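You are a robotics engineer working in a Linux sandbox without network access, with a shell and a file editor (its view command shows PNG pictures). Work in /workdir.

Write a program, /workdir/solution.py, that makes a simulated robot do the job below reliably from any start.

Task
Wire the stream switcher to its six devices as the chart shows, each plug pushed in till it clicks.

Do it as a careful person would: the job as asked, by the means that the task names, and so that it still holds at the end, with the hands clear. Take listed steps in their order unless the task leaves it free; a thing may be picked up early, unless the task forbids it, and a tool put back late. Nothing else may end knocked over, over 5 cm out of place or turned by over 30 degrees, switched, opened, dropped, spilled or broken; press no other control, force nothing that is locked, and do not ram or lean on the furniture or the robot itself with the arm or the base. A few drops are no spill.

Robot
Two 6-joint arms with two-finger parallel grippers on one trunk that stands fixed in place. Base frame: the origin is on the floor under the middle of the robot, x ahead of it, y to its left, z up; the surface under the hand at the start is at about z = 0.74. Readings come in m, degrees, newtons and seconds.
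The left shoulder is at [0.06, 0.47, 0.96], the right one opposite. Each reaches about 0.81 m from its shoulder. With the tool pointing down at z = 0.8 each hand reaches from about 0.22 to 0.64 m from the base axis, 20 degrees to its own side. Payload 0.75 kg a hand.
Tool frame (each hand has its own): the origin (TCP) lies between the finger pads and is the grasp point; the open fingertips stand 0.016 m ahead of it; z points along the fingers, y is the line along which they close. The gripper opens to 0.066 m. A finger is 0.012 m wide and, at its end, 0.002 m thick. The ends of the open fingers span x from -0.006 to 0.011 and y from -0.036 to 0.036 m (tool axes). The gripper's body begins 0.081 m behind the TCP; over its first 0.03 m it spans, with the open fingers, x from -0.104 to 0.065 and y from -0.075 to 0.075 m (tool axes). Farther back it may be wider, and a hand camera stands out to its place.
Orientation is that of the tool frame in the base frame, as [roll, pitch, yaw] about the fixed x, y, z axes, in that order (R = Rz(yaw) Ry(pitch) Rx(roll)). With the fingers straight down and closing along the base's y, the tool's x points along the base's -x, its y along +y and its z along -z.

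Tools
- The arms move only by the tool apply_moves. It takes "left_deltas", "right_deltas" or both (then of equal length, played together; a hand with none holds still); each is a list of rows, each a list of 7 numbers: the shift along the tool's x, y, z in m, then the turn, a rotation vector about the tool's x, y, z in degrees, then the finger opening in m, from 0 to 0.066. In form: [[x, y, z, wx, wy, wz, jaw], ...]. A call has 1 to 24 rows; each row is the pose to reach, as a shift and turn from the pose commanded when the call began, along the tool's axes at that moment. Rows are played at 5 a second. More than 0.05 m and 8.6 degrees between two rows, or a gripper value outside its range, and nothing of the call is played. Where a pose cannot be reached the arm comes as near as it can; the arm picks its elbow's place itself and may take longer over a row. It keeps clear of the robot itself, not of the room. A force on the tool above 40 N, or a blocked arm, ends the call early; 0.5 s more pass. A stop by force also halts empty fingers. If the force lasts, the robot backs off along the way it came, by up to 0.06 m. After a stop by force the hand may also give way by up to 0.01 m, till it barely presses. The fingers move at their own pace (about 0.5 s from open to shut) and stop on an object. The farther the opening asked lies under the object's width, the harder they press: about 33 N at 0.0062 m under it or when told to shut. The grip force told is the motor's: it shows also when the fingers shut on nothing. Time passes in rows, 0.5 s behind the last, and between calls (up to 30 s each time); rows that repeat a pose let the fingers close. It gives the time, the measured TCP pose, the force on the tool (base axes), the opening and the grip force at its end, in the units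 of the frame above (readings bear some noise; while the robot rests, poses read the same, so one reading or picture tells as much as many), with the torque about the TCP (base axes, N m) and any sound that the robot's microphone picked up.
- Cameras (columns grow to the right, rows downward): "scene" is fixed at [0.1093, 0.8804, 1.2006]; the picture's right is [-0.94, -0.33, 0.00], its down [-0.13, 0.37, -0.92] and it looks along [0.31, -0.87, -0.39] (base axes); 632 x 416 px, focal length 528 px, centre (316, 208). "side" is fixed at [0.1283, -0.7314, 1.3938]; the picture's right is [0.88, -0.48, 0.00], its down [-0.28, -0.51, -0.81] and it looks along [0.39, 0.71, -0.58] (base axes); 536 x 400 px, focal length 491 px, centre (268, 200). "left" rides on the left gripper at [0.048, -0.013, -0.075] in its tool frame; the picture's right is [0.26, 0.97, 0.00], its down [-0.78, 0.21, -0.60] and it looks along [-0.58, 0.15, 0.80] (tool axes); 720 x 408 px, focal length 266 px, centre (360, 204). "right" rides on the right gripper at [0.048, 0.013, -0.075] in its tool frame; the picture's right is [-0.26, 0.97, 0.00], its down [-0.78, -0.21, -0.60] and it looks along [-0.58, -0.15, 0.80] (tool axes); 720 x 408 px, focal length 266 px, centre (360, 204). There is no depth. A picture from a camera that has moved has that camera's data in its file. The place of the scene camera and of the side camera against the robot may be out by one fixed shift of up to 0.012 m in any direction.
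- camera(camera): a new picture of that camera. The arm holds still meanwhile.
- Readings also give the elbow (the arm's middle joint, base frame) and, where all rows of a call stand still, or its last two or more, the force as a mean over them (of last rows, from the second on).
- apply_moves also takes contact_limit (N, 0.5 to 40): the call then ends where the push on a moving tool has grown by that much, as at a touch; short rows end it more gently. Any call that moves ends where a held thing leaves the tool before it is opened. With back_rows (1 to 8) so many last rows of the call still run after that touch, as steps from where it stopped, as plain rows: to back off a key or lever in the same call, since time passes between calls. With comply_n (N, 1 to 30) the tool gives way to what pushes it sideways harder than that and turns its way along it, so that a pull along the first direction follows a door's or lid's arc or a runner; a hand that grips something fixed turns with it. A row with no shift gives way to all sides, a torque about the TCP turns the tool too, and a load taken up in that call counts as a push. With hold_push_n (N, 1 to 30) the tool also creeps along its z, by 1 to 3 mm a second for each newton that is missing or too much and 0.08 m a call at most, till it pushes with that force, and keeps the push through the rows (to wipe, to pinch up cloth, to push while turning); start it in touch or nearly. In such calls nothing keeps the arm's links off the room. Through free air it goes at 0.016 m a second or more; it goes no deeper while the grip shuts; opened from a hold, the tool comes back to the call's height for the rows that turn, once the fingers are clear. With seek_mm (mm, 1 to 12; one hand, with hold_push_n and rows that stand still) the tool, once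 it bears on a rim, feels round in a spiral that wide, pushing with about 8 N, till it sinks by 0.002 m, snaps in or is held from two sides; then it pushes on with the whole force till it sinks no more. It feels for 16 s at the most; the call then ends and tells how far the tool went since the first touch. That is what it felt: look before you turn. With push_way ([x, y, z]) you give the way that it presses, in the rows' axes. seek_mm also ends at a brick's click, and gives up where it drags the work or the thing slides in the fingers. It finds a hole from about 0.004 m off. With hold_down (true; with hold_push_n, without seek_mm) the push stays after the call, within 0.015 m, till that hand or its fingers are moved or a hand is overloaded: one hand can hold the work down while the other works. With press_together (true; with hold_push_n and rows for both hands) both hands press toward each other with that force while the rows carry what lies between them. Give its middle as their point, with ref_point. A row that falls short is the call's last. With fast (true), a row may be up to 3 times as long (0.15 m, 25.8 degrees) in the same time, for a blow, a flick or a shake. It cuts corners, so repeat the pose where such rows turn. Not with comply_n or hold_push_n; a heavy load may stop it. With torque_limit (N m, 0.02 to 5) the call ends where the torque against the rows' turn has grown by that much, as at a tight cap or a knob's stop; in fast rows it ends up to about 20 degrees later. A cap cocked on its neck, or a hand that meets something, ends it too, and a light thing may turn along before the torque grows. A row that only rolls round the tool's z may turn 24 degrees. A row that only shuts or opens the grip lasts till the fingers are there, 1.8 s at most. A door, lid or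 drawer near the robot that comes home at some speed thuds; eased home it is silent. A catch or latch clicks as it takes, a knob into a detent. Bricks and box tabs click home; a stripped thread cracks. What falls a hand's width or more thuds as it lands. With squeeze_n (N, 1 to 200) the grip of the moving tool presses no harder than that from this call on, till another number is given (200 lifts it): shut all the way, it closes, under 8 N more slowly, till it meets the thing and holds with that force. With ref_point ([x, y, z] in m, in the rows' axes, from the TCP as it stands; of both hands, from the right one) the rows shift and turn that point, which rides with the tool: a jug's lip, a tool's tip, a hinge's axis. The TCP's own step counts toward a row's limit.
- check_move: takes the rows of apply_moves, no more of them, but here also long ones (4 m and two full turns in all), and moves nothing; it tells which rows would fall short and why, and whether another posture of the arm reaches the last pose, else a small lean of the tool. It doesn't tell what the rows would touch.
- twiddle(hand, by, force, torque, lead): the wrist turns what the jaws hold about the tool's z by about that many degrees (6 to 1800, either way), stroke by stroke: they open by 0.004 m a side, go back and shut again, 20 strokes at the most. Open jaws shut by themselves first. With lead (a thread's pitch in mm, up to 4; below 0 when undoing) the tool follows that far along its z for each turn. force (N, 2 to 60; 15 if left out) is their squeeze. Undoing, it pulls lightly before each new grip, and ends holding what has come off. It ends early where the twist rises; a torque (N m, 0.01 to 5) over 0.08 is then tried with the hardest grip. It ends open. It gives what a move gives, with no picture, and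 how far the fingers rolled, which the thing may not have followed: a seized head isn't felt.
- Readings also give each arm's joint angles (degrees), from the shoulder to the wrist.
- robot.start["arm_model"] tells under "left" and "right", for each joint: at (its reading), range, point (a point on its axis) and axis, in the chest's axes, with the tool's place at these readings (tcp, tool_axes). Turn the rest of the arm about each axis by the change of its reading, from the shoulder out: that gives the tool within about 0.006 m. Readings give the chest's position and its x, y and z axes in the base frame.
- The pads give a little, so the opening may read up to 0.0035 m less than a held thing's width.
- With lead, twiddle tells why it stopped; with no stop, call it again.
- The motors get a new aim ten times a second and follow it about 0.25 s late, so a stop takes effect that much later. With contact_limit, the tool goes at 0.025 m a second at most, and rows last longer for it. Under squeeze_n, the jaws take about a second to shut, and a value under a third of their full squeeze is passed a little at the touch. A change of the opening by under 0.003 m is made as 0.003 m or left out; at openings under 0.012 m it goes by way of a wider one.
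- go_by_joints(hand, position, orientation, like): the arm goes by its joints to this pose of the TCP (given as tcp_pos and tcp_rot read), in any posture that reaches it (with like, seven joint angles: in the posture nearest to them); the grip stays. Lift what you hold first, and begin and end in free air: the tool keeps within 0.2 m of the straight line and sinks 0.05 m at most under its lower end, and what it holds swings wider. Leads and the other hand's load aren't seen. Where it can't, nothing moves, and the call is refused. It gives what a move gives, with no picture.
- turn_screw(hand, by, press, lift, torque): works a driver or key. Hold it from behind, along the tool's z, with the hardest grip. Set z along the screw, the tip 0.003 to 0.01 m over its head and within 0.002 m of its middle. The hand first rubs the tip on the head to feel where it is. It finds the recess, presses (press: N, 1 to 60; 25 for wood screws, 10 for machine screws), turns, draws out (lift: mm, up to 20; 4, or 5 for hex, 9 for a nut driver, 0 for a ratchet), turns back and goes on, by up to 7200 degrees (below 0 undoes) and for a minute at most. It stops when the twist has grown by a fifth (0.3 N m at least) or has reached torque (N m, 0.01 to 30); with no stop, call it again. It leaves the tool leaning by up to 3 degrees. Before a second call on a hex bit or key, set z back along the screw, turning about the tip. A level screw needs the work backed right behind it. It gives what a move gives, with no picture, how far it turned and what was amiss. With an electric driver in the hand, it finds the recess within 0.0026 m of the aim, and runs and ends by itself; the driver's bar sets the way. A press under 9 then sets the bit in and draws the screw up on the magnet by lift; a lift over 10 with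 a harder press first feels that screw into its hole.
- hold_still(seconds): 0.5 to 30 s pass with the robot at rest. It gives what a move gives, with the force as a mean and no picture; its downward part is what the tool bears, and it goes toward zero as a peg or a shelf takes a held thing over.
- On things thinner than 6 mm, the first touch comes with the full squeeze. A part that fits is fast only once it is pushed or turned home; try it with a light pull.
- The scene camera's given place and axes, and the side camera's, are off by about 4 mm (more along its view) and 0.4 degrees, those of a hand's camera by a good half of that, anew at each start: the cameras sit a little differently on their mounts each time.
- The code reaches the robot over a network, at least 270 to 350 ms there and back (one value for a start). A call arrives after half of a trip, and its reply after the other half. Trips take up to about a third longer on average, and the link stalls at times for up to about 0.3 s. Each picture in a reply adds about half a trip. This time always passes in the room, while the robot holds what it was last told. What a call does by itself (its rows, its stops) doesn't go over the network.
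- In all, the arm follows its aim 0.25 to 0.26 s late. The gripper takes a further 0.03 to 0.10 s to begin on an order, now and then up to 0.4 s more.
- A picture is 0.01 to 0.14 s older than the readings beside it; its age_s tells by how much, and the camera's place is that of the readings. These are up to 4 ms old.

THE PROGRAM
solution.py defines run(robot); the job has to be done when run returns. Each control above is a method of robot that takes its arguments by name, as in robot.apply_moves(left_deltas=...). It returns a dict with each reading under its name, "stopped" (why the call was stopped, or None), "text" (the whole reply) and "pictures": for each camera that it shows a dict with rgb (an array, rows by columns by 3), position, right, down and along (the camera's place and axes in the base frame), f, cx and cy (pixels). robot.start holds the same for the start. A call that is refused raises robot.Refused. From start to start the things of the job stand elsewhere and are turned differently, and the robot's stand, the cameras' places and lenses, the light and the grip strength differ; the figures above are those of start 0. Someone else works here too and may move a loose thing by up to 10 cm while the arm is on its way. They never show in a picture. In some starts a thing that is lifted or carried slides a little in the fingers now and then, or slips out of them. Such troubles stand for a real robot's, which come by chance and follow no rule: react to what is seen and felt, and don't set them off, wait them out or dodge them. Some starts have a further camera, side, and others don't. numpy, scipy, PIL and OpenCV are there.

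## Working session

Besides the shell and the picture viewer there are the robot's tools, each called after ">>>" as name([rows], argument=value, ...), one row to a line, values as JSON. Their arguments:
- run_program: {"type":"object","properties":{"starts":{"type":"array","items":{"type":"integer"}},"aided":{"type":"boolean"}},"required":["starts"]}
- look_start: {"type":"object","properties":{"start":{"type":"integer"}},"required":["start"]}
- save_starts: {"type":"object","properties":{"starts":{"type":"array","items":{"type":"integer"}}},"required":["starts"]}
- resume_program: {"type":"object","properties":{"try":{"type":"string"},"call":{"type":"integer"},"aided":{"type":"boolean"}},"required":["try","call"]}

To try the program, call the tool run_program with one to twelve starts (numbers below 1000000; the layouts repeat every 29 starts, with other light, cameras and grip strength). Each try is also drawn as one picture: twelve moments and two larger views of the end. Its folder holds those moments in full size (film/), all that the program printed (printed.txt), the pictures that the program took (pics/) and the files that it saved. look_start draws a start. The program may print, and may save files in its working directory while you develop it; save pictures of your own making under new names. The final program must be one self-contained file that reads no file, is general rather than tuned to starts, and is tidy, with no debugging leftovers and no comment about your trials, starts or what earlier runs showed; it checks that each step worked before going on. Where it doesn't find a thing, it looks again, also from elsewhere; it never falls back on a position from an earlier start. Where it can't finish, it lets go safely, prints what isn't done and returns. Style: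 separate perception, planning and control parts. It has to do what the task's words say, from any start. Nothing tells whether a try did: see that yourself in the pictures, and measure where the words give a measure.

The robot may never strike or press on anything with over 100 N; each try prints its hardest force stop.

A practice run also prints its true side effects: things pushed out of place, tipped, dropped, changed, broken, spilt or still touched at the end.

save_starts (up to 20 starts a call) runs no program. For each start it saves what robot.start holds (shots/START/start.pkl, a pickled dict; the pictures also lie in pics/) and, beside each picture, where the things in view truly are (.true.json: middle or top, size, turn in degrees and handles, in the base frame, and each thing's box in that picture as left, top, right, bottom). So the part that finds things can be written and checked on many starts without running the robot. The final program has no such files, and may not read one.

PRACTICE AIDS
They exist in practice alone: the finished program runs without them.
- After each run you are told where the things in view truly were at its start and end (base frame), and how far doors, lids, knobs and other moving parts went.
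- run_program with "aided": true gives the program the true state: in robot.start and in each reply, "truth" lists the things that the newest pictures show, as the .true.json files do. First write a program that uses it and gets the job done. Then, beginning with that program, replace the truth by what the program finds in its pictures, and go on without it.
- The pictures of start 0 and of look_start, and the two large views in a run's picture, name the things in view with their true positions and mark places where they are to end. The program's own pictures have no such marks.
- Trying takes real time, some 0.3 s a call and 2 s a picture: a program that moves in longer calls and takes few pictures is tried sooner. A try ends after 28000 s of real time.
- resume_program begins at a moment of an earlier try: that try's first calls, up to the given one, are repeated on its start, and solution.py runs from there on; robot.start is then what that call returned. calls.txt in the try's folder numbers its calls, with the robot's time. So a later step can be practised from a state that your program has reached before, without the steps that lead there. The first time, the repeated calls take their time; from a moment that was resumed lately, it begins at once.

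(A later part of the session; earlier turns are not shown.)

View /workdir/runs/017_start19/film.png

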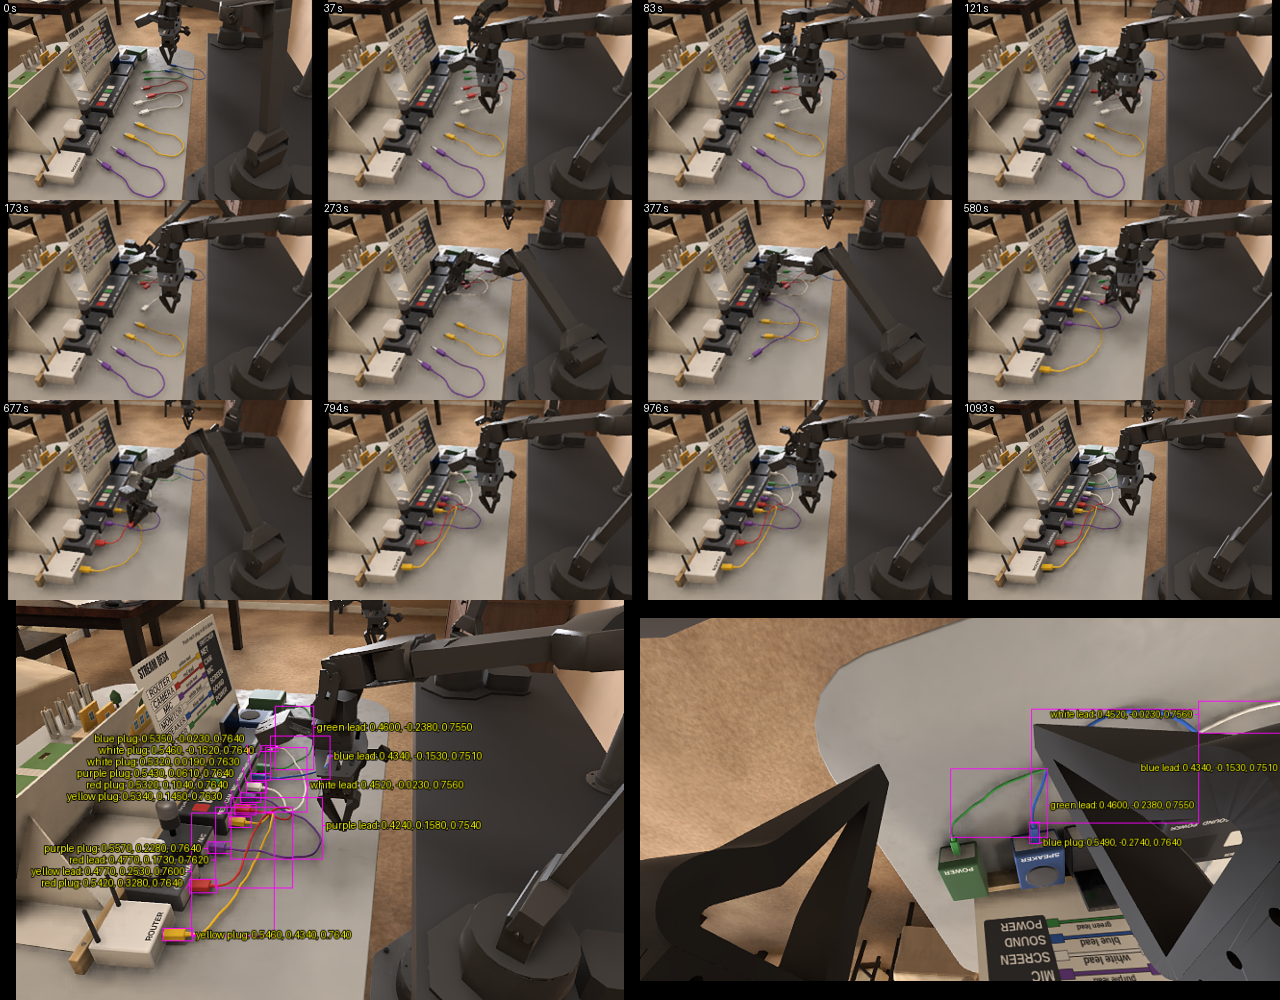

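```bash
cd /workdir && dev/sum.sh 017_start19 017_start14 017_start23 | cut -c1-230; ls runs/017_start19 runs/017_start19/film; head -c 1500 runs/017_start19/*.json 2>/dev/null
```

```text
##### 017_start19 snaps 12 steps 18  real 1862 cpu 71 calls 731
#39 spot r(446,9,34) z745 r r(530,-25,0)|
#60 spot g(495,-145,17) z746 r g(515,-114,0)|
#80 monitor w(487,70,35) z746 s0.93 r| h0 SNAP9
#128 switcher w(447,110,65) z743 s0.86 l| !! #137 something is in the fingers' way
#144 switcher w(446,110,66) z743 s0.86 l| h0 SNAP13
#190 spot y(445,196,-20) z746 l lean22 y(509,190,0)|
#210 switcher p(480,339,-26) z747 l lean19| h0 SNAP31
#254 mic p(486,366,57) z747 l| h0 SNAP21
#300 switcher y(510,190,0) z746 l| h0 SNAP20
#341 router y(488,278,19) z746 l lean22| h0 SNAP17
#378 spot r(474,-58,63) z746 r r(454,44,0)|
#401 camera r(467,65,39) z746 s0.98 l lean25 pull13| h0 SNAP14 !! #447 search red True
#447 switcher r(472,221,57) z747 s0.79 l gap2 pull11| h0 SNAP25
#488 speaker b(381,-315,-17) z746 r| h0 SNAP19
#529 spot b(441,-172,36) z746 r lean22 b(465,-196,-20)|
#547 switcher b(480,-185,20) z746 r| h0 SNAP22
#586 switcher g(516,-111,25) z746 s0.89 r| h0 SNAP16
#630 power g(520,-219,-15) z746 r| h0 SNAP24
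  gaps g-0.5 b-0.5 (#693 mon w none) w-0.6 g-0.8 b-0.4 w-0.5 p-0.1 r-0.3 y-0.7 p-0.3 r-0.4 (#723 rou y none) (#725 rou y none) (#727 rou y none)
##### 017_start14 snaps 13 steps 24  real 2327 cpu 94 calls 936
#41 spot w(465,39,-4) z746 s0.93 l back28 gap4 w(478,52,0)|
#66 camera r(440,-95,-31) z746 s0.97 l back24 pull10| h0 SNAP19
#104 switcher r(395,-68,-79) z744 s0.96 l lean37 back24| h0 SNAP9
#153 spot g(435,-333,-7) z746 r g(521,-319,0)|
#171 speaker b(389,-450,-14) z745 r lean13| h0 SNAP20
#213 switcher b(437,-336,24) z745 r lean13 gap2| h0 SNAP20
#250 switcher g(453,-250,11) z747 r lean22| h0 SNAP19
#285 power g(520,-317,-10) z747 r lean19| h0 SNAP18
#325 spot w(508,139,-53) z744 s0.88 l back12 gap2 w(447,-31,0)|
#350 spot p(484,282,-4) z747 s0.90 l lean34 p(467,-42,0)|
#375 drag w(401,34,-93) z746 s0.00 l lean25 back0 w(369,66,-23)|
#391 spot w(423,-17,-92) z745 s0.78 l pull7 w(408,-55,0)| !! #393 the plug is not where it was seen
#399 switcher p(455,-49,-32) z747 s0.91 r| h0 SNAP12
#452 spot w(485,139,10) z746 s0.97 l gap2 w(510,76,0)|
#474 mic p(407,283,77) z747 l| h0 SNAP17 !! #520 search white True
#520 spot w(452,-27,-64) z742 s0.62 l back24 pull17 w(448,-55,0)| !! #522 the plug is not where it was seen !! #567 search white False
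#567 spot w(512,82,-18) z744 s0.97 l back12 gap2 w(448,-49,0)|
#593 drag y(487,139,14) z746 s0.00 l lean25 back0 y(395,164,-7)|
#607 switcher y(473,162,-3) z747 l gap2| !! #625 the plug or its socket cannot be made out
#636 switcher y(509,54,-22) z746 l back12| h0 SNAP21
#686 router y(547,174,-13) z746 l lean25 back24 gap4| POP h0 SNAP20 !! #762 search red True
#762 camera r(402,308,98) z747 l| h0 SNAP21
#804 monitor w(444,-47,-55) z747 s0.78 r lean19 gap4| h0 SNAP18 !! #849 search white True
#849 switcher w(285,-24,164) z744 s0.87 r lean25| h0 SNAP27
  gaps y-0.7 (#730 cam r none OPEN) p-0. y0. (#739 swi r none) (#741 swi r none) (#743 swi r none) p-0.3 b-0.3 g-0.5 b-0.5 g-0.4 w0.1 b-0.4 g-0.5 w0. b-0.4 g-0.2 p-0.3 r-2. y0.1 p-0. r-0.7 y-0.6
##### 017_start23 snaps 12 steps 27  real 2068 cpu 81 calls 866
#39 spot r(390,4,18) z746 l r(471,-25,0)|
#61 monitor w(396,71,4) z745 s0.94 r| h0 SNAP13
#110 switcher w(379,111,69) z746 s0.95 l| h0 SNAP15
#159 spot y(413,222,33) z747 l y(445,177,0)|
#177 switcher p(397,393,-41) z746 s0.83 l lean16| h0 SNAP26
#225 mic p(395,363,62) z747 s0.91 l| h0 SNAP9
#272 switcher y(445,180,12) z746 l| h0 SNAP15
#312 router y(376,283,38) z746 l lean16| h0 SNAP17
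#362 camera r(449,-29,0) z746 l lean25| h0 SNAP11
#402 switcher r(442,-55,-46) z746 l back12 gap2| h0 SNAP15
#454 spot g(406,-74,-59) z746 r g(461,-71,0)|
#475 spot g(440,-84,-45) z746 r g(461,-72,0)|
#493 spot g(449,-80,-39) z746 r g(461,-69,0)|
#513 spot b(423,-323,21) z746 r lean13 b(409,-223,-20)|
#531 speaker b(395,-267,-51) z746 r| h0 SNAP13
#572 switcher b(454,-202,67) z746 r lean25| h0 SNAP25
#614 drag g(411,91,-48) z746 s0.00 l lean25 back0 g(319,116,-7)| !! #622 the fingers do not hold the cord
#630 spot g(457,18,-64) z748 s0.98 l back24 gap2 pull28 g(402,-19,0)| !! #641 the fingers do not hold the plug by its sides
#649 drag g(429,75,-52) z746 s0.00 l lean25 back0 gap4 g(347,27,15)| !! #659 the fingers do not hold the cord !! #668 search green True
#668 power g(447,-75,-46) z746 r lean19| h0 SNAP20
#715 switcher g(382,22,100) z747 s0.84 r back12| !! #722 the fingers do not hold the plug by its sides
#727 switcher g(385,23,96) z746 s0.93 r lean25 back12| !! #733 the fingers do not hold the plug by its sides
#738 drag g(392,-19,96) z746 s0.00 r lean25 back0 g(360,-51,26)|
#749 switcher g(399,-23,53) z746 r lean28| !! #755 the fingers do not hold the plug by its sides
#760 switcher g(402,-24,52) z746 r lean22| !! #766 the fingers do not hold the plug by its sides
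#771 drag g(365,-75,42) z746 s0.00 r lean25 back0 g(322,-86,7)|
#782 switcher g(387,-46,44) z746 r lean25 back24| h0 SNAP26
  gaps g-0.9 b0. w-1. p-0.1 r-1.2 y-0.4 p0.1 r-0.8 y-1. w-1.7 b-1.1 g-0.6
runs/017_start19:
calls.txt
dbg.txt
film
film.png
log.pkl
pics
printed.txt
solution.py

runs/017_start19/film:
00_0s.png
01_37s.png
02_83s.png
03_121s.png
04_173s.png
05_273s.png
06_377s.png
07_580s.png
08_677s.png
09_794s.png
10_976s.png
11_1093s.png
```

```bash
cd /workdir && cp -r src old/src_017 && awk '/^== #614/{f=1} /^== #668/{f=0} f' runs/017_start23/dbg.txt | grep -v '^  map' | cut -c1-170; awk '/^== #715/{f=1} /^== #782/{f=0} f' runs/017_start23/dbg.txt | grep -v '^  map' | cut -c1-170; cat dev/show.py dev/zoom2.py
```

```text
== #614 drag g(411,91,-48) z746 s0.00 l lean25 back0 gap7 pull0 g(319,116,-7)
  #615 t909 la [399.7 103.  802.9] F[5.3, -7.6, -2.7] w19.9  
  look 616 {'swi': 1.0, 'mic': 0.99}  
  #617 t912 la [406.9  95.8 776.8] F[-5.5, 5.9, 2.5] w19.9  
  #618 t913 la [412.   90.6 762. ] F[-7.8, 7.9, 8.0] w19.9  
  #619 t914 la [412.2  90.5 761.9] F[-0.8, 0.0, 8.1] w19.8  
  #620 t915 la [412.2  90.5 761.7] F[-1.1, 0.9, 10.9] w19.8  
  #621 t916 la [412.2  90.6 761.7] F[2.1, -0.3, 10.5] w19.8  
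  #622 t917 la [407.4  86.6 761.5] F[1.3, -1.3, 11.8] w0.0  
!! #622 the fingers do not hold the cord
  #623 t919 la [403.6  83.6 761. ] F[-2.0, -0.3, 12.0] w23.7  
  #624 t920 la [389.7 107.4 775.7] F[5.8, -6.7, -5.3] w24.1  
  #625 t922 la [389.3 107.4 883. ] F[-0.6, -0.1, -4.7] w66.0  
  #626 t924 lg [381.4  22.2 899.1] F[-8.7, 13.7, -1.5] w66.0  
  look 627 {'swi': 1.0}  
  #628 t927 lg [299.6 329.2 975.2] F[5.6, -4.7, 1.2] w66.0  
  #629 t929 rg [379.8 -75.9 900.2] F[-6.9, -11.0, -1.2] w66.0  
  look 630 {'swi': 1.0, 'mon': 1.0}  
== #630 spot g(457,18,-64) z748 s0.98 l lean31 back24 gap2 pull28 g(402,-19,0)
  #631 t933 rg [ 299.7 -328.7  975.3] F[5.7, 4.8, 1.4] w66.0  
  #632 t935 lg [379.7  37.9 899.9] F[-8.7, 12.1, -1.3] w66.0  
  #633 t938 la [436.1  63.5 815. ] F[1.7, -1.3, 4.1] w27.0  
  look 634 {'swi': 0.96, 'mon': 1.0}  
    sight [450.4   7.4 761. ][ 10.7  -7.5 -65.6] s0.92 seen0.85 b0.69 from [456.6  18.4 748.5][ -2.1  -1.5 -64.2]
  #635 t941 la [435.7  39.7 791. ] F[-6.8, 6.5, 2.9] w17.0  
  look 636 {'swi': 0.98, 'mon': 1.0}  
    sight [447.7  13.  767.6][  7.8  -9.7 -65.3] s1.00 seen0.82 b0.49 from [450.4   7.4 761. ][ 10.7  -7.5 -65.6]
  #637 t942 la [434.3  43.8 790.4] F[7.0, -6.7, -5.2] w17.0  
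  #638 t944 la [435.8  33.7 781.4] F[-6.9, 7.0, 4.3] w17.2  
  #639 t945 la [435.6  35.2 778.7] F[-1.3, -0.7, 3.5] w17.3  
  #640 t947 la [436.6  37.6 778.3] F[4.3, -4.3, 0.5] w17.7  
  #641 t948 la [435.9  37.3 778.5] F[4.1, -4.2, 0.3] w16.6  
!! #641 the fingers do not hold the plug by its sides
  #642 t951 la [434.6  36.7 778.3] F[-2.8, 1.8, 1.8] w28.7  
  #643 t952 la [430.   57.5 811.6] F[6.8, -6.5, -4.8] w28.7  
  #644 t954 la [406.7  57.8 892.9] F[6.3, -6.7, -3.6] w65.7  
  #645 t956 lg [381.4  38.8 899.7] F[-7.8, 11.5, -1.6] w65.7  
  look 646 {'swi': 1.0}  
  #647 t959 lg [299.5 329.2 974.9] F[6.2, -4.3, 0.8] w65.7  
  #648 t961 rg [379.2 -74.5 900. ] F[-8.4, -10.0, -1.1] w66.0  
  look 649 {'swi': 1.0, 'mon': 1.0}  
== #649 drag g(429,75,-52) z746 s0.00 l lean25 back0 gap4 pull0 g(347,27,15)
  #650 t965 rg [ 299.2 -328.   975.2] F[5.8, 4.8, 1.2] w66.0  
  #651 t967 lg [365.4  93.2 900.9] F[-7.1, 9.1, -1.0] w65.7  
  #652 t970 la [422.7  85.6 811.8] F[1.4, -2.5, 3.5] w14.4  
  look 653 {'swi': 0.99, 'mic': 0.88}  
  #654 t972 la [425.6  79.5 774.5] F[-6.7, 7.0, 3.0] w14.4  
  #655 t973 la [430.   72.8 762.7] F[-6.4, 6.8, 6.1] w14.3  
  #656 t974 la [430.3  73.6 761.8] F[-0.3, 0.4, 6.2] w14.6  
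  #657 t975 la [430.2  74.4 761.7] F[1.6, -2.6, 6.5] w14.6  
  #658 t976 la [430.   74.3 761.6] F[5.7, -5.2, 7.8] w14.4  
  #659 t978 la [427.   76.1 758.1] F[1.5, -2.4, 6.6] w0.0  
!! #659 the fingers do not hold the cord
  #660 t979 la [428.9  77.8 758.3] F[0.6, 1.4, 0.5] w23.8  
  #661 t981 la [410.3  94.7 777. ] F[7.6, -5.8, -5.4] w24.1  
  #662 t983 la [402.3  94.3 884.4] F[0.6, 0.8, -4.8] w65.9  
  #663 t984 lg [380.6  29.8 899.4] F[-9.1, 12.0, -1.5] w65.9  
  look 664 {'swi': 1.0}  
  #665 t987 lg [380.8   4.7 899.1] F[-10.8, 15.9, -2.2] w65.9  
  look 666 {'swi': 1.0}  
  #667 t989 lg [379.5 120.9 893.9] F[7.0, -8.7, -0.9] w65.9  
  look 668 {'swi': 1.0, 'mic': 1.0}  
!! #668 search green True
== #715 switcher g(382,22,100) z747 s0.84 r lean31 back12 gap7 pull0 
  #716 t1069 ra [392.4 -11.7 818.1] F[-0.6, -0.3, 1.9] w26.7  
  look 717 {'swi': 1.0}  
    sight [379.2  23.3 757.9][ 31.6 -12.8 102.2] s1.00 seen1.00 b0.08 from [382.4  22.  748.5][ 11.3  -5.  100.4]
  #718 t1071 ra [385.5  -1.2 785.7] F[-7.1, -7.5, 3.2] w26.7  
  look 719 {'swi': 0.97}  
    sight [379.1  22.6 758.9][ 36.8 -13.5 102.1] s1.00 seen1.00 b-0.13 from [379.2  23.3 757.9][ 31.6 -12.8 102.2]
  #720 t1073 ra [384.    9.8 768.6] F[-8.0, -8.2, 3.2] w26.7  
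  #721 t1074 ra [382.3  10.  769. ] F[6.3, 6.8, -4.2] w26.7  
  #722 t1075 ra [382.    8.6 768.2] F[6.7, 9.2, -0.2] w16.8  
!! #722 the fingers do not hold the plug by its sides
  #723 t1076 ra [381.9   8.3 768. ] F[7.2, 8.8, -4.6] w28.9  
  #724 t1078 ra [385.7 -10.6 801.7] F[7.4, 9.2, -5.0] w28.9  
  #725 t1079 ra [385.1 -11.6 884.9] F[-1.2, -1.0, -4.8] w65.8  
  #726 t1082 rg [335.1   0.3 899.1] F[-6.9, -13.9, -1.3] w65.8  
  look 727 {'swi': 1.0, 'mon': 1.0}  
== #727 switcher g(385,23,96) z746 s0.93 r lean25 back12 gap7 pull0 
  #728 t1087 ra [389.5  -7.6 819.6] F[-4.9, -6.3, 2.6] w26.8  
  look 729 {'swi': 1.0}  
    sight [378.9  22.8 758. ][ 27.8 -11.1 102. ] s0.96 seen1.00 b0.07 from [385.   22.9 746. ][ 3.8  1.7 95.7]
  #730 t1089 ra [382.6   1.9 787.6] F[-7.3, -9.1, 2.4] w26.8  
  look 731 {'swi': 0.98}  
    sight [378.6  21.8 759.5][ 35.3 -13.2 102.2] s1.00 seen1.00 b-0.24 from [378.9  22.8 758. ][ 27.8 -11.1 102. ]
  #732 t1091 ra [382.3   8.7 768.8] F[-7.4, -8.6, 2.2] w26.8  
  #733 t1092 ra [384.7  10.4 769. ] F[-1.0, -2.2, 1.3] w16.9  
!! #733 the fingers do not hold the plug by its sides
  #734 t1094 ra [384.3  10.3 768.8] F[-1.6, -2.9, 1.2] w28.9  
  #735 t1095 ra [382.   -2.8 794.7] F[7.4, 10.8, -4.1] w28.9  
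  #736 t1097 ra [381.7  -3.7 884.6] F[-1.6, 0.0, -4.7] w65.9  
  #737 t1100 rg [337.2   0.2 899. ] F[-8.1, -15.6, -1.5] w65.9  
  look 738 {'swi': 1.0, 'mon': 1.0}  
== #738 drag g(392,-19,96) z746 s0.00 r lean25 back0 gap7 pull0 g(360,-51,26)
  #739 t1105 ra [396.3 -29.6 814.5] F[-4.1, -2.6, 1.6] w20.0  
  look 740 {'swi': 0.97}  
  #741 t1107 ra [393.5 -26.1 774. ] F[-5.0, -6.3, 2.9] w20.0  
  #742 t1109 ra [393.1 -18.7 758.9] F[-5.5, -7.4, 2.5] w20.0  
  #743 t1110 ra [393.5 -18.2 759.1] F[-3.3, -4.8, 2.7] w5.7  
  #744 t1113 ra [361.  -48.7 759. ] F[3.3, 5.1, -3.6] w5.7  
  #745 t1115 ra [361.6 -50.  758.9] F[-2.9, -4.4, 0.3] w23.8  
  #746 t1116 ra [345.  -57.2 793. ] F[4.0, 7.0, -5.4] w23.7  
  #747 t1118 ra [342.1 -58.5 885.4] F[0.0, -1.2, -4.6] w65.7  
  #748 t1120 rg [334.6   3.8 899. ] F[-8.0, -13.6, -1.8] w65.7  
  look 749 {'swi': 1.0, 'mon': 1.0}  
== #749 switcher g(399,-23,53) z746 s1.00 r lean28 back18 gap7 pull0 
  #750 t1124 ra [375.8 -56.  810.1] F[5.9, 8.4, -3.8] w26.7  
  look 751 {'swi': 1.0, 'mon': 1.0}  
    sight [396.1 -22.1 752.6][30.1 -3.8 54.4] s0.90 seen1.00 b0.00 from [399.3 -23.3 746.6][ 1.1 -1.4 52.6]
  #752 t1126 ra [379.9 -45.4 783.4] F[-6.0, -6.7, 2.5] w26.7  
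  look 753 {'swi': 1.0, 'mon': 0.96}  
    sight [395.8 -22.3 753.2][39.8 -5.4 54.3] s1.00 seen1.00 b-0.13 from [396.1 -22.1 752.6][30.1 -3.8 54.4]
  #754 t1128 ra [385.9 -39.1 765.6] F[-3.0, -7.8, 3.0] w26.7  
  #755 t1129 ra [387.  -38.2 765.1] F[-5.5, -8.2, 3.3] w16.9  
!! #755 the fingers do not hold the plug by its sides
  #756 t1132 ra [386.9 -37.8 765.2] F[-1.8, -0.2, 1.9] w28.9  
  #757 t1133 ra [375.9 -50.7 793.4] F[5.5, 6.7, -4.8] w28.9  
  #758 t1135 ra [374.2 -53.5 882.8] F[-1.2, -1.1, -5.4] w65.9  
  #759 t1137 rg [338.4 -42.6 900.2] F[-7.0, -11.7, -1.5] w65.9  
  look 760 {'swi': 1.0, 'mon': 1.0}  
== #760 switcher g(402,-24,52) z746 s1.00 r lean22 back18 gap7 pull0 
  #761 t1141 ra [381.4 -51.9 812.5] F[2.1, 4.8, -0.1] w26.9  
  look 762 {'swi': 1.0, 'mon': 1.0}  
    sight [399.7 -23.9 751.9][29.4 -3.8 53.8] s0.92 seen1.00 b0.13 from [402.4 -24.4 746.8][ 5.4 -1.  52.4]
  #763 t1143 ra [384.9 -43.7 784.2] F[-5.4, -6.4, 2.6] w26.9  
  look 764 {'swi': 1.0, 'mon': 0.98}  
    sight [399.5 -24.1 752.8][37.7 -5.5 53.8] s1.00 seen1.00 b-0.08 from [399.7 -23.9 751.9][29.4 -3.8 53.8]
  #765 t1145 ra [388.8 -37.9 765.2] F[-5.6, -7.3, 3.5] w26.9  
  #766 t1146 ra [390.2 -36.5 765. ] F[-2.2, -2.5, 3.4] w16.9  
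!! #766 the fingers do not hold the plug by its sides
  #767 t1148 ra [390.1 -36.7 764.9] F[-1.2, -0.9, 0.1] w28.9  
  #768 t1150 ra [381.  -47.4 795.8] F[5.6, 9.2, -4.6] w28.9  
  #769 t1151 ra [379.  -48.9 884.6] F[-1.2, -0.1, -4.8] w65.9  
  #770 t1153 rg [341.5 -43.6 899.7] F[-5.8, -11.4, -0.6] w65.9  
  look 771 {'swi': 1.0, 'mon': 1.0}  
== #771 drag g(365,-75,42) z746 s0.00 r lean25 back0 gap7 pull0 g(322,-86,7)
  #772 t1157 ra [353.8 -85.3 801.2] F[3.9, 7.3, -3.2] w19.6  
  look 773 {'swi': 1.0, 'mon': 1.0}  
  #774 t1159 ra [360.6 -77.6 774.9] F[-5.5, -6.8, 2.2] w19.6  
  #775 t1160 ra [364.8 -73.5 759.7] F[-4.2, -6.3, 4.5] w19.6  
  #776 t1162 ra [366.1 -72.9 759.3] F[-3.9, -6.6, 4.2] w2.7  
  #777 t1164 ra [321.9 -87.2 763.1] F[-1.5, -5.1, 2.3] w2.7  
  #778 t1166 ra [322.6 -87.3 763.4] F[-1.0, -2.4, -0.3] w23.7  
  #779 t1168 ra [304.6 -87.7 792.4] F[3.3, 7.0, -4.2] w23.7  
  #780 t1169 ra [302.8 -89.1 885.7] F[-0.2, -1.0, -4.1] w65.8  
  #781 t1171 rg [343.3 -45.8 900.2] F[-6.8, -10.8, -1.1] w65.8  
  look 782 {'swi': 1.0, 'mon': 1.0}  
from lib import *
# show.py cols scale run:n1,n2,.. : the first look at or after each n, whole picture
cols=int(sys.argv[1]); scale=float(sys.argv[2]); ims=[];lb=[]
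for arg in sys.argv[3:]:
    run,ns=arg.split(':'); L=[e for e in log(run) if e['kind']=='look']
    for n in ns.split(','):
        e=next(e for e in L if e['n']>=int(n))
        s=sight_of(run,e); g=min(2.2,170/np.percentile(s.grey,85)); im=canvas(s,1,g)
        for c,T in e.get('plugs',[]): draw_plug(im,s,c,T,1)
        for b,T in e['boxes'].items():
            for o,sg in box_outlines(s,b,inverse(s.cam)@T): dots(im,o[1][::2],(0,255,0),1)
        ims.append(np.ascontiguousarray(im[::-1,::-1])); lb.append(run[9:]+' '+str(e['n']))
mont(ims,'/workdir/view/a.png',cols,scale,labels=lb)
from lib import *
ims=[];lb=[]
for arg in sys.argv[1:]:
    run,ns=arg.split(':'); L=[e for e in log(run) if e['kind']=='look']
    for n in ns.split(','):
        e=next(e for e in L if e['n']>=int(n))
        s=sight_of(run,e); g=min(2.5,190/np.percentile(s.grey,85)); k=3; im=canvas(s,k,g)
        for c,T in e.get('plugs',[])[-1:]:
            for pc in plug_pieces(c): dots(im,s.outline(pc,T,6)[1],(0,255,255),k)
            m=s.project(place(T,(-0.008,0,0)))
        x,y=int(m[0]*k),int(m[1]*k)
        ims.append(np.ascontiguousarray(im[max(0,y-210):y+170,x-120:x+120][::-1,::-1])); lb.append(run[9:]+' '+str(e['n']))
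mont(ims,'/workdir/view/a.png',7,1,labels=lb)
```

```bash
cd /workdir/dev && python3 show.py 2 0.9 017_start23:614,616,634,636,717,753
```

```text
(no output)
```

View /workdir/view/a.png

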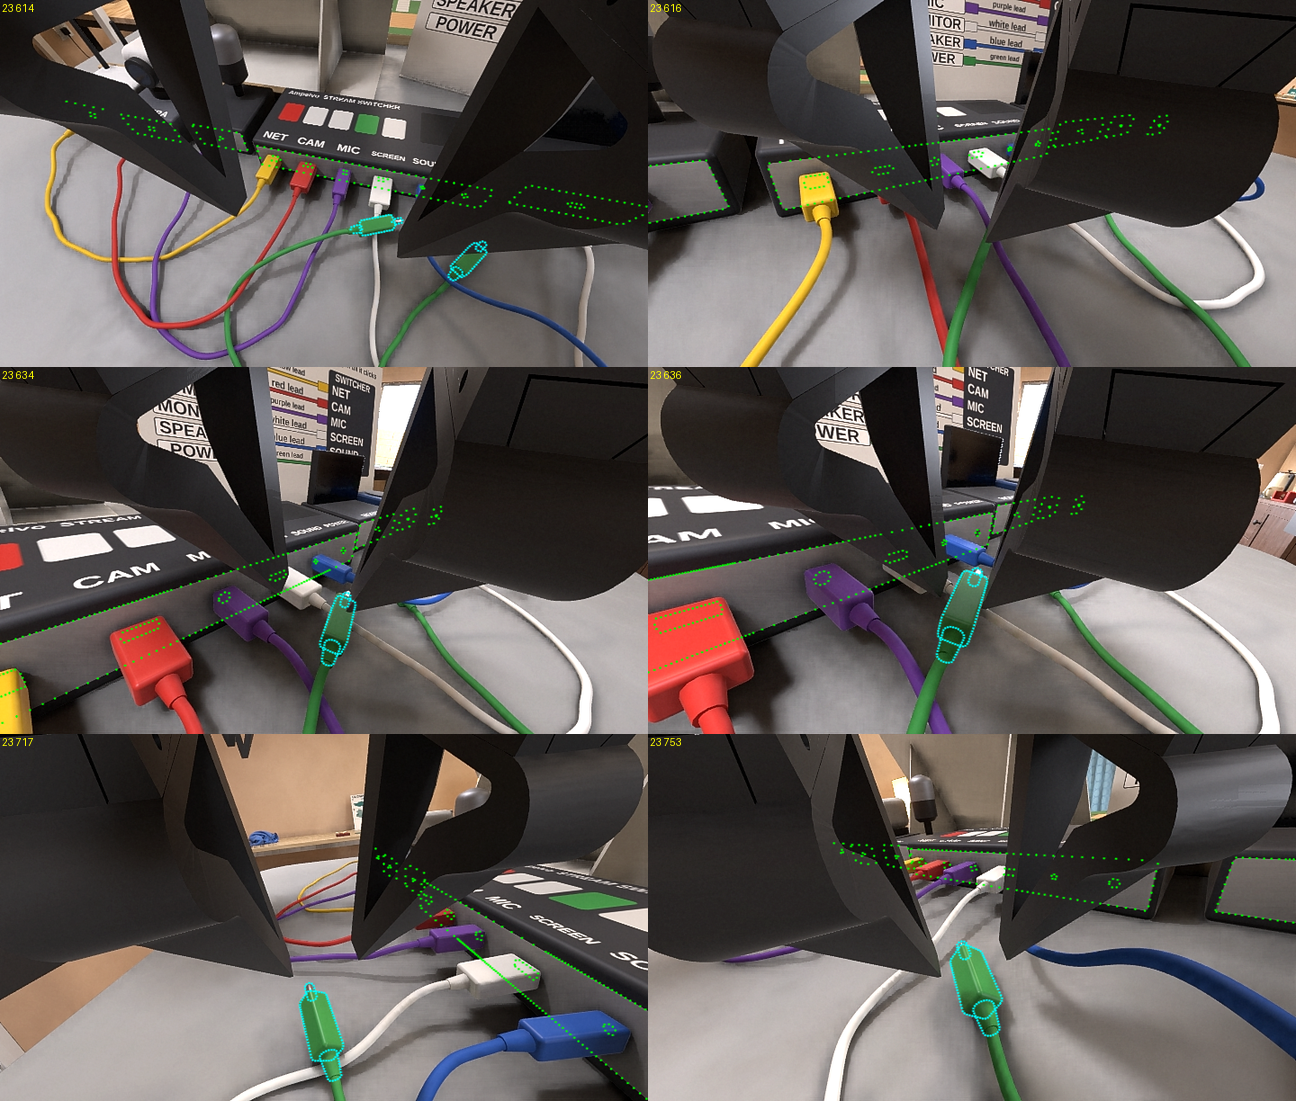

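```bash
cd /workdir && awk '/^== #593/{f=1} /^== #762/{f=0} f' runs/017_start14/dbg.txt | grep -v 'push ff' | cut -c1-190 | head -120; cd dev;  python3 show.py 2 0.9 017_start14:593,607,623,625,686,700
```

```text
== #593 drag y(487,139,14) z746 s0.00 l lean25 back0 gap7 pull0 y(395,164,-7)
  #594 t898 la [473.  134.9 815.1] F[2.0, -0.8, 2.7] w19.8  
  look 595 {'swi': 1.0, 'cam': 1.0, 'mic': 0.9}  
  #596 t901 la [477.8 135.9 772. ] F[-7.1, 7.0, 3.3] w19.8  
  #597 t902 la [484.1 134.3 761.4] F[-9.1, 7.1, 7.7] w19.6  
  #598 t903 la [484.5 133.7 760.9] F[-10.4, 7.2, 10.7] w19.4  
  #599 t904 la [484.8 136.2 758.1] F[0.8, -4.7, 8.3] w19.8  
  #600 t905 la [484.3 140.9 758.3] F[5.9, -8.1, -5.0] w19.6  
  #601 t906 la [485.1 143.4 758.2] F[7.7, -9.2, 0.2] w3.2  
  #602 t909 la [404.8 169.9 766.6] F[11.1, -5.2, -4.8] w3.2  
  #603 t911 la [400.5 165.4 765.9] F[8.4, -4.7, -3.8] w24.4  
  #604 t912 la [376.7 165.8 801.7] F[4.8, -4.4, -4.9] w24.2  
  #605 t914 la [370.7 162.9 884.3] F[-0.4, 0.9, -5.4] w66.0  
  map y(548,155,14) y(550,172,-4) w(448,-49,0) | yellow 
  #606 t915 lg [422.1 175.8 901.2] F[-9.1, 6.5, -1.7] w66.0  
  look 607 {'cam': 1.0, 'mic': 1.0}  
  map y(473,162,-3)* y(513,171,-20)* w(464,-17,-47)* w(448,-49,0) | yellow 
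== #607 switcher y(473,162,-3) z747 s1.00 l lean31 back18 gap2 pull0 
  #608 t919 la [431.4 164.9 812.6] F[1.8, -1.5, 2.6] w30.0  
  look 609 {'swi': 1.0, 'cam': 1.0, 'mic': 1.0}  
    sight [472.8 162.4 746.5][ 0.3  0.3 -3. ] s1.00 seen1.00 b0.23 from [472.9 162.4 746.2][ 0.3  1.7 -3.4]
  #610 t921 la [442.8 162.7 777.7] F[-4.0, 4.4, 4.4] w20.0  
  look 611 {'cam': 1.0, 'mic': 1.0}  
    sight [472.6 162.2 746.7][-0.2  0.3 -3. ] s1.00 seen1.00 b0.17 from [472.8 162.4 746.5][ 0.3  0.3 -3. ]
  #612 t923 la [453.  161.5 760.8] F[-5.7, 4.4, 5.1] w20.0  
  #613 t924 la [454.5 162.8 761.3] F[5.2, -7.2, -5.6] w20.0  
  #614 t925 la [452.1 164.4 760.4] F[5.2, -6.3, -6.4] w20.0  
  #615 t927 la [451.2 163.7 759.3] F[0.4, -0.9, 2.8] w20.0  
  #616 t928 la [451.1 163.7 759.1] F[0.5, -0.4, 2.8] w14.8  
  look 617 {'swi': 1.0, 'cam': 1.0, 'mic': 1.0}  
    grasped [-12.8   0.6  22. ][-178.6  -30.1  177.9] s1.00 b0.37 sd0.4 from [-12.1  -0.   22. ][-179.9  -31.1  179.7]
  #618 t931 la [451.3 163.1 785.5] F[5.6, -6.2, -5.3] w14.6  
  look 619 {'swi': 1.0, 'cam': 1.0, 'mic': 1.0}  held [-12.5   0.4  22.3][-178.2  -30.7  177.1] s0.21 b-0.02
  #620 t934 la [488.9  44.7 808.9] F[-8.0, 11.1, 2.3] w14.6  
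  look 621 {'swi': 1.0, 'rou': 1.0, 'cam': 1.0, 'mic': 1.0}  held [-12.5   0.4  22.3][-178.2  -30.7  177.1] s0.19 b0.01
  #622 t936 la [489.3  54.8 792.7] F[8.3, -11.0, -4.9] w14.6  
  look 623 {'swi': 0.98} [547.8 -62.   -0.3] held [-12.5   0.5  22.3][-178.2  -30.7  177.1] s0.26 b0.12
  #624 t938 la [487.7  32.4 795.7] F[-7.9, 11.0, 2.5] w14.6  
  look 625 {'swi': 1.0} [548.  -62.2  -0.3] held [-12.5   0.4  22.3][-178.2  -30.7  177.1] s0.17 b0.09
!! #625 the plug or its socket cannot be made out
  #626 t940 la [474.6  45.  807. ] F[9.5, -9.7, -4.0] w14.6  
  #627 t942 la [475.6  43.9 773.1] F[-6.7, 9.5, 4.0] w14.6  
  #628 t943 la [477.7  41.7 769.3] F[-0.4, 4.1, 8.5] w14.6  
  #629 t944 la [477.7  41.6 768.9] F[4.8, -4.6, 11.8] w14.6  
  #630 t945 la [473.3  45.9 757.9] F[-0.2, 2.0, 6.3] w26.8  
  #631 t947 la [446.1  51.4 772.2] F[7.6, -9.5, -5.2] w26.8  
  #632 t949 la [443.9  48.2 882.1] F[-0.1, 0.9, -4.6] w65.6  
  map y(513,171,-20) y(495,44,0) w(464,-17,-47) w(448,-49,0) | yellow 
  #633 t950 lg [423.5  45.7 899. ] F[-11.8, 13.5, -1.2] w65.6  
  look 634 {'swi': 1.0, 'mic': 1.0}  
  map y(509,54,-22)* y(513,171,-20) w(472,-13,-35)* w(442,-50,-51)* | yellow 
  #635 t953 lg [425.5 176.2 895.3] F[9.3, -7.1, -0.5] w65.6  
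  look 636 {'cam': 1.0, 'mic': 1.0}  
  map y(537,174,-13)* y(509,54,-22)* w(472,-13,-35)* w(442,-50,-51)* | yellow 
== #636 switcher y(509,54,-22) z746 s1.00 l lean31 back12 gap7 pull0 
  #637 t957 la [476.   65.3 817.6] F[-3.9, 5.3, 3.1] w29.6  
  look 638 {'swi': 1.0, 'cam': 0.98, 'mic': 1.0}  
    sight [508.   53.3 745.3][ -0.7  12.1 -20.5] s1.00 seen1.00 b0.23 from [509.2  53.8 743.8][ -2.4   8.8 -21.7]
  #639 t959 la [484.7  58.6 781.4] F[-6.3, 7.3, 3.8] w29.6  
  look 640 {'swi': 1.0, 'cam': 1.0, 'mic': 1.0}  
    sight [506.6  53.5 746.6][ -0.1  12.9 -20.3] s1.00 seen1.00 b0.05 from [508.   53.3 745.3][ -0.7  12.1 -20.5]
  #641 t961 la [488.4  60.5 779.7] F[-6.3, 6.5, 3.2] w29.6  
  #642 t962 la [492.6  56.  766.1] F[-7.0, 6.8, 2.9] w29.6  
  #643 t964 la [495.   57.9 765.1] F[1.4, -1.3, 3.0] w29.6  
  #644 t965 la [492.7  59.8 761.8] F[-0.9, 0.9, 2.8] w29.6  
  #645 t966 la [492.4  59.6 761.8] F[6.8, -6.8, -5.6] w29.6  
  #646 t967 la [492.7  59.4 762.2] F[8.5, -8.7, -0.7] w14.8  
  look 647 {'swi': 1.0, 'cam': 0.98}  
    grasped [-4.5 -0.4 21.1][ 179.   -43.9 -179.4] s1.00 b0.03 sd0.4 from [-4.5 -0.5 21.3][179.9 -43.8 179.8]
  #648 t970 la [491.4  60.  783.1] F[-1.0, 0.0, -5.0] w14.8  
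  look 649 {'swi': 1.0, 'cam': 0.99, 'mic': 1.0}  held [-4.6 -0.4 21. ][ 179.3  -43.7 -179.7] s1.00 b-0.03
  #650 t972 la [491.9  42.7 806.6] F[-5.2, 10.6, 2.3] w14.8  
  look 651 {'swi': 0.99, 'rou': 1.0, 'cam': 0.98, 'mic': 1.0}  held [-4.6 -0.3 21.1][ 179.1  -44.  -179.5] s0.98 b0.15
  #652 t974 la [493.2  54.9 792.4] F[2.3, -2.5, 2.8] w14.8  
  look 653 {'swi': 1.0} [547.9 -62.6  -0.3] held [-4.6 -0.3 21. ][ 179.1  -44.  -179.6] s1.00 b0.02
  #654 t978 la [513.4  42.  776.3] F[-8.5, 9.9, 3.6] w14.8  
  look 655 {'swi': 1.0} [548.2 -62.7  -0.3] held [-4.6 -0.3 21. ][ 179.2  -43.8 -179.7] s1.00 b0.03
  #656 t981 la [514.6  42.3 775.5] F[-8.3, 9.7, 3.3] w14.8  
   lined h0.0 [-3.3 -0.3  0.5][ 0.1  0.  -0. ]
  #657 t983 la [515.4  40.4 773.6] F[-10.7, 12.7, 4.4] w14.8  
  #658 t984 la [515.4  40.  773.1] F[-1.5, -4.5, -0.3] w14.8  
  #659 t990 la [517.1  44.4 775.1] F[-7.9, 4.8, 0.7] w14.8  
    rub [-0.7  1.5  0.1][-0.3 -0.  -0.5] u[2.5 1.8]
  look 660 {'swi': 1.0} [548.3 -62.7  -0.1] held [-4.5 -0.4 21.1][ 179.   -43.9 -179.4] s1.00 b0.27 eng
  #661 t996 la [519.1  43.9 775.3] F[-4.6, -0.8, 1.8] w14.8  
    rub [1.4 1.3 0.2][-0.3  0.1 -0.1] u[ 1.9 -0.1]
  look 662 {'swi': 1.0} [548.3 -62.7  -0. ] held [-4.5 -0.4 21.1][ 179.   -43.9 -179.4] s1.00 b0.17 eng
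  #663 t998 la [519.3  43.8 775.3] F[-10.3, 6.3, 1.2] w14.8  
  #664 t1000 la [519.5  43.9 775.4] F[-10.3, 4.0, 1.3] w14.8  
  #665 t1002 la [519.7  43.9 775.4] F[-12.9, 6.1, -0.8] w14.8  
  look 666 {'swi': 1.0} [548.4 -62.7   0. ] held [-4.5 -0.4 21.1][ 179.   -43.9 -179.4] s1.00 b0.18 eng
  #667 t1004 la [520.3  43.9 775.9] F[-14.2, 6.5, -1.7] w14.8  
  look 668 {'swi': 1.0} [548.3 -62.8  -0. ] held [-4.5 -0.4 21.1][ 179.   -43.9 -179.4] s1.00 b0.18 eng
  #669 t1006 la [522.1  44.1 775.3] F[-5.4, -8.3, -3.9] w14.8  
  look 670 {'swi': 1.0} [548.3 -62.6  -0. ] held [-4.5 -0.4 21.1][ 179.   -43.9 -179.4] s1.00 b0.18 eng
   entered True [4.6 1.3 0.5][-0.3  0.2 -0.5] u[0. 0.]
  #671 t1010 la [522.6  43.6 775.4] F[-7.9, 7.5, 3.8] w14.8  
  #672 t1012 la [522.8  43.4 775.3] F[-5.8, 1.8, 4.5] w14.8  
  #673 t1013 la [523.   43.4 775.2] F[-12.1, 7.1, 4.7] w14.8  
  #674 t1015 la [523.1  43.3 775.4] F[-15.9, 10.3, 4.8] w14.8  
  #675 t1017 la [523.3  43.3 775.4] F[-18.2, 11.6, 5.2] w14.8  
  #676 t1018 la [523.6  43.4 775.5] F[-20.9, 11.5, 3.3] w14.8  
  #677 t1020 la [524.3  43.1 775.5] F[-22.3, 11.7, 4.8] w14.8  
  #678 t1022 la [524.7  43.1 775.5] F[-21.9, 9.0, 5.5] w14.8  
  #679 t1023 la [528.   44.  775.7] F[-19.7, 5.9, -1.0] w14.8  ['heard: snap']
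  #680 t1025 la [528.4  43.8 775.8] F[-5.6, 6.3, 0.1] w14.8  
  #681 t1026 la [528.4  43.8 775.7] F[-5.8, 6.2, 0.7] w14.8  
  #682 t1027 la [529.2  43.4 776.2] F[-6.1, 7.0, 0.1] w26.8  
  #683 t1029 la [506.7  48.9 799.5] F[7.8, -10.8, -5.1] w26.8  
  #684 t1031 la [464.9  42.4 891.3] F[6.8, -11.2, -3.4] w65.8  
  map y(537,174,-13) w(472,-13,-35) w(442,-50,-51) | yellow 
  #685 t1033 lg [425.8 178.6 893.7] F[6.9, -6.9, -2.4] w65.8  
  look 686 {'cam': 1.0, 'mic': 1.0}  
  map y(547,174,-13)* w(480,-22,-29)* w(442,-50,-51) | yellow 
== #686 router y(547,174,-13) z746 s1.00 l lean25 back24 gap4 pull0 
  #687 t1036 la [504.  181.9 816.8] F[1.3, -1.9, 3.4] w29.8  
  look 688 {'swi': 1.0, 'rou': 1.0, 'cam': 1.0, 'mic': 1.0}  
    sight [545.6 173.6 746.7][  0.1  -0.2 -13.8] s1.00 seen1.00 b0.10 from [546.8 174.2 746.4][  2.8  -0.6 -13. ]
  #689 t1038 la [514.3 179.9 779. ] F[-7.2, 4.9, 3.2] w23.8  
  look 690 {'rou': 1.0, 'cam': 0.97, 'mic': 0.96}  
```

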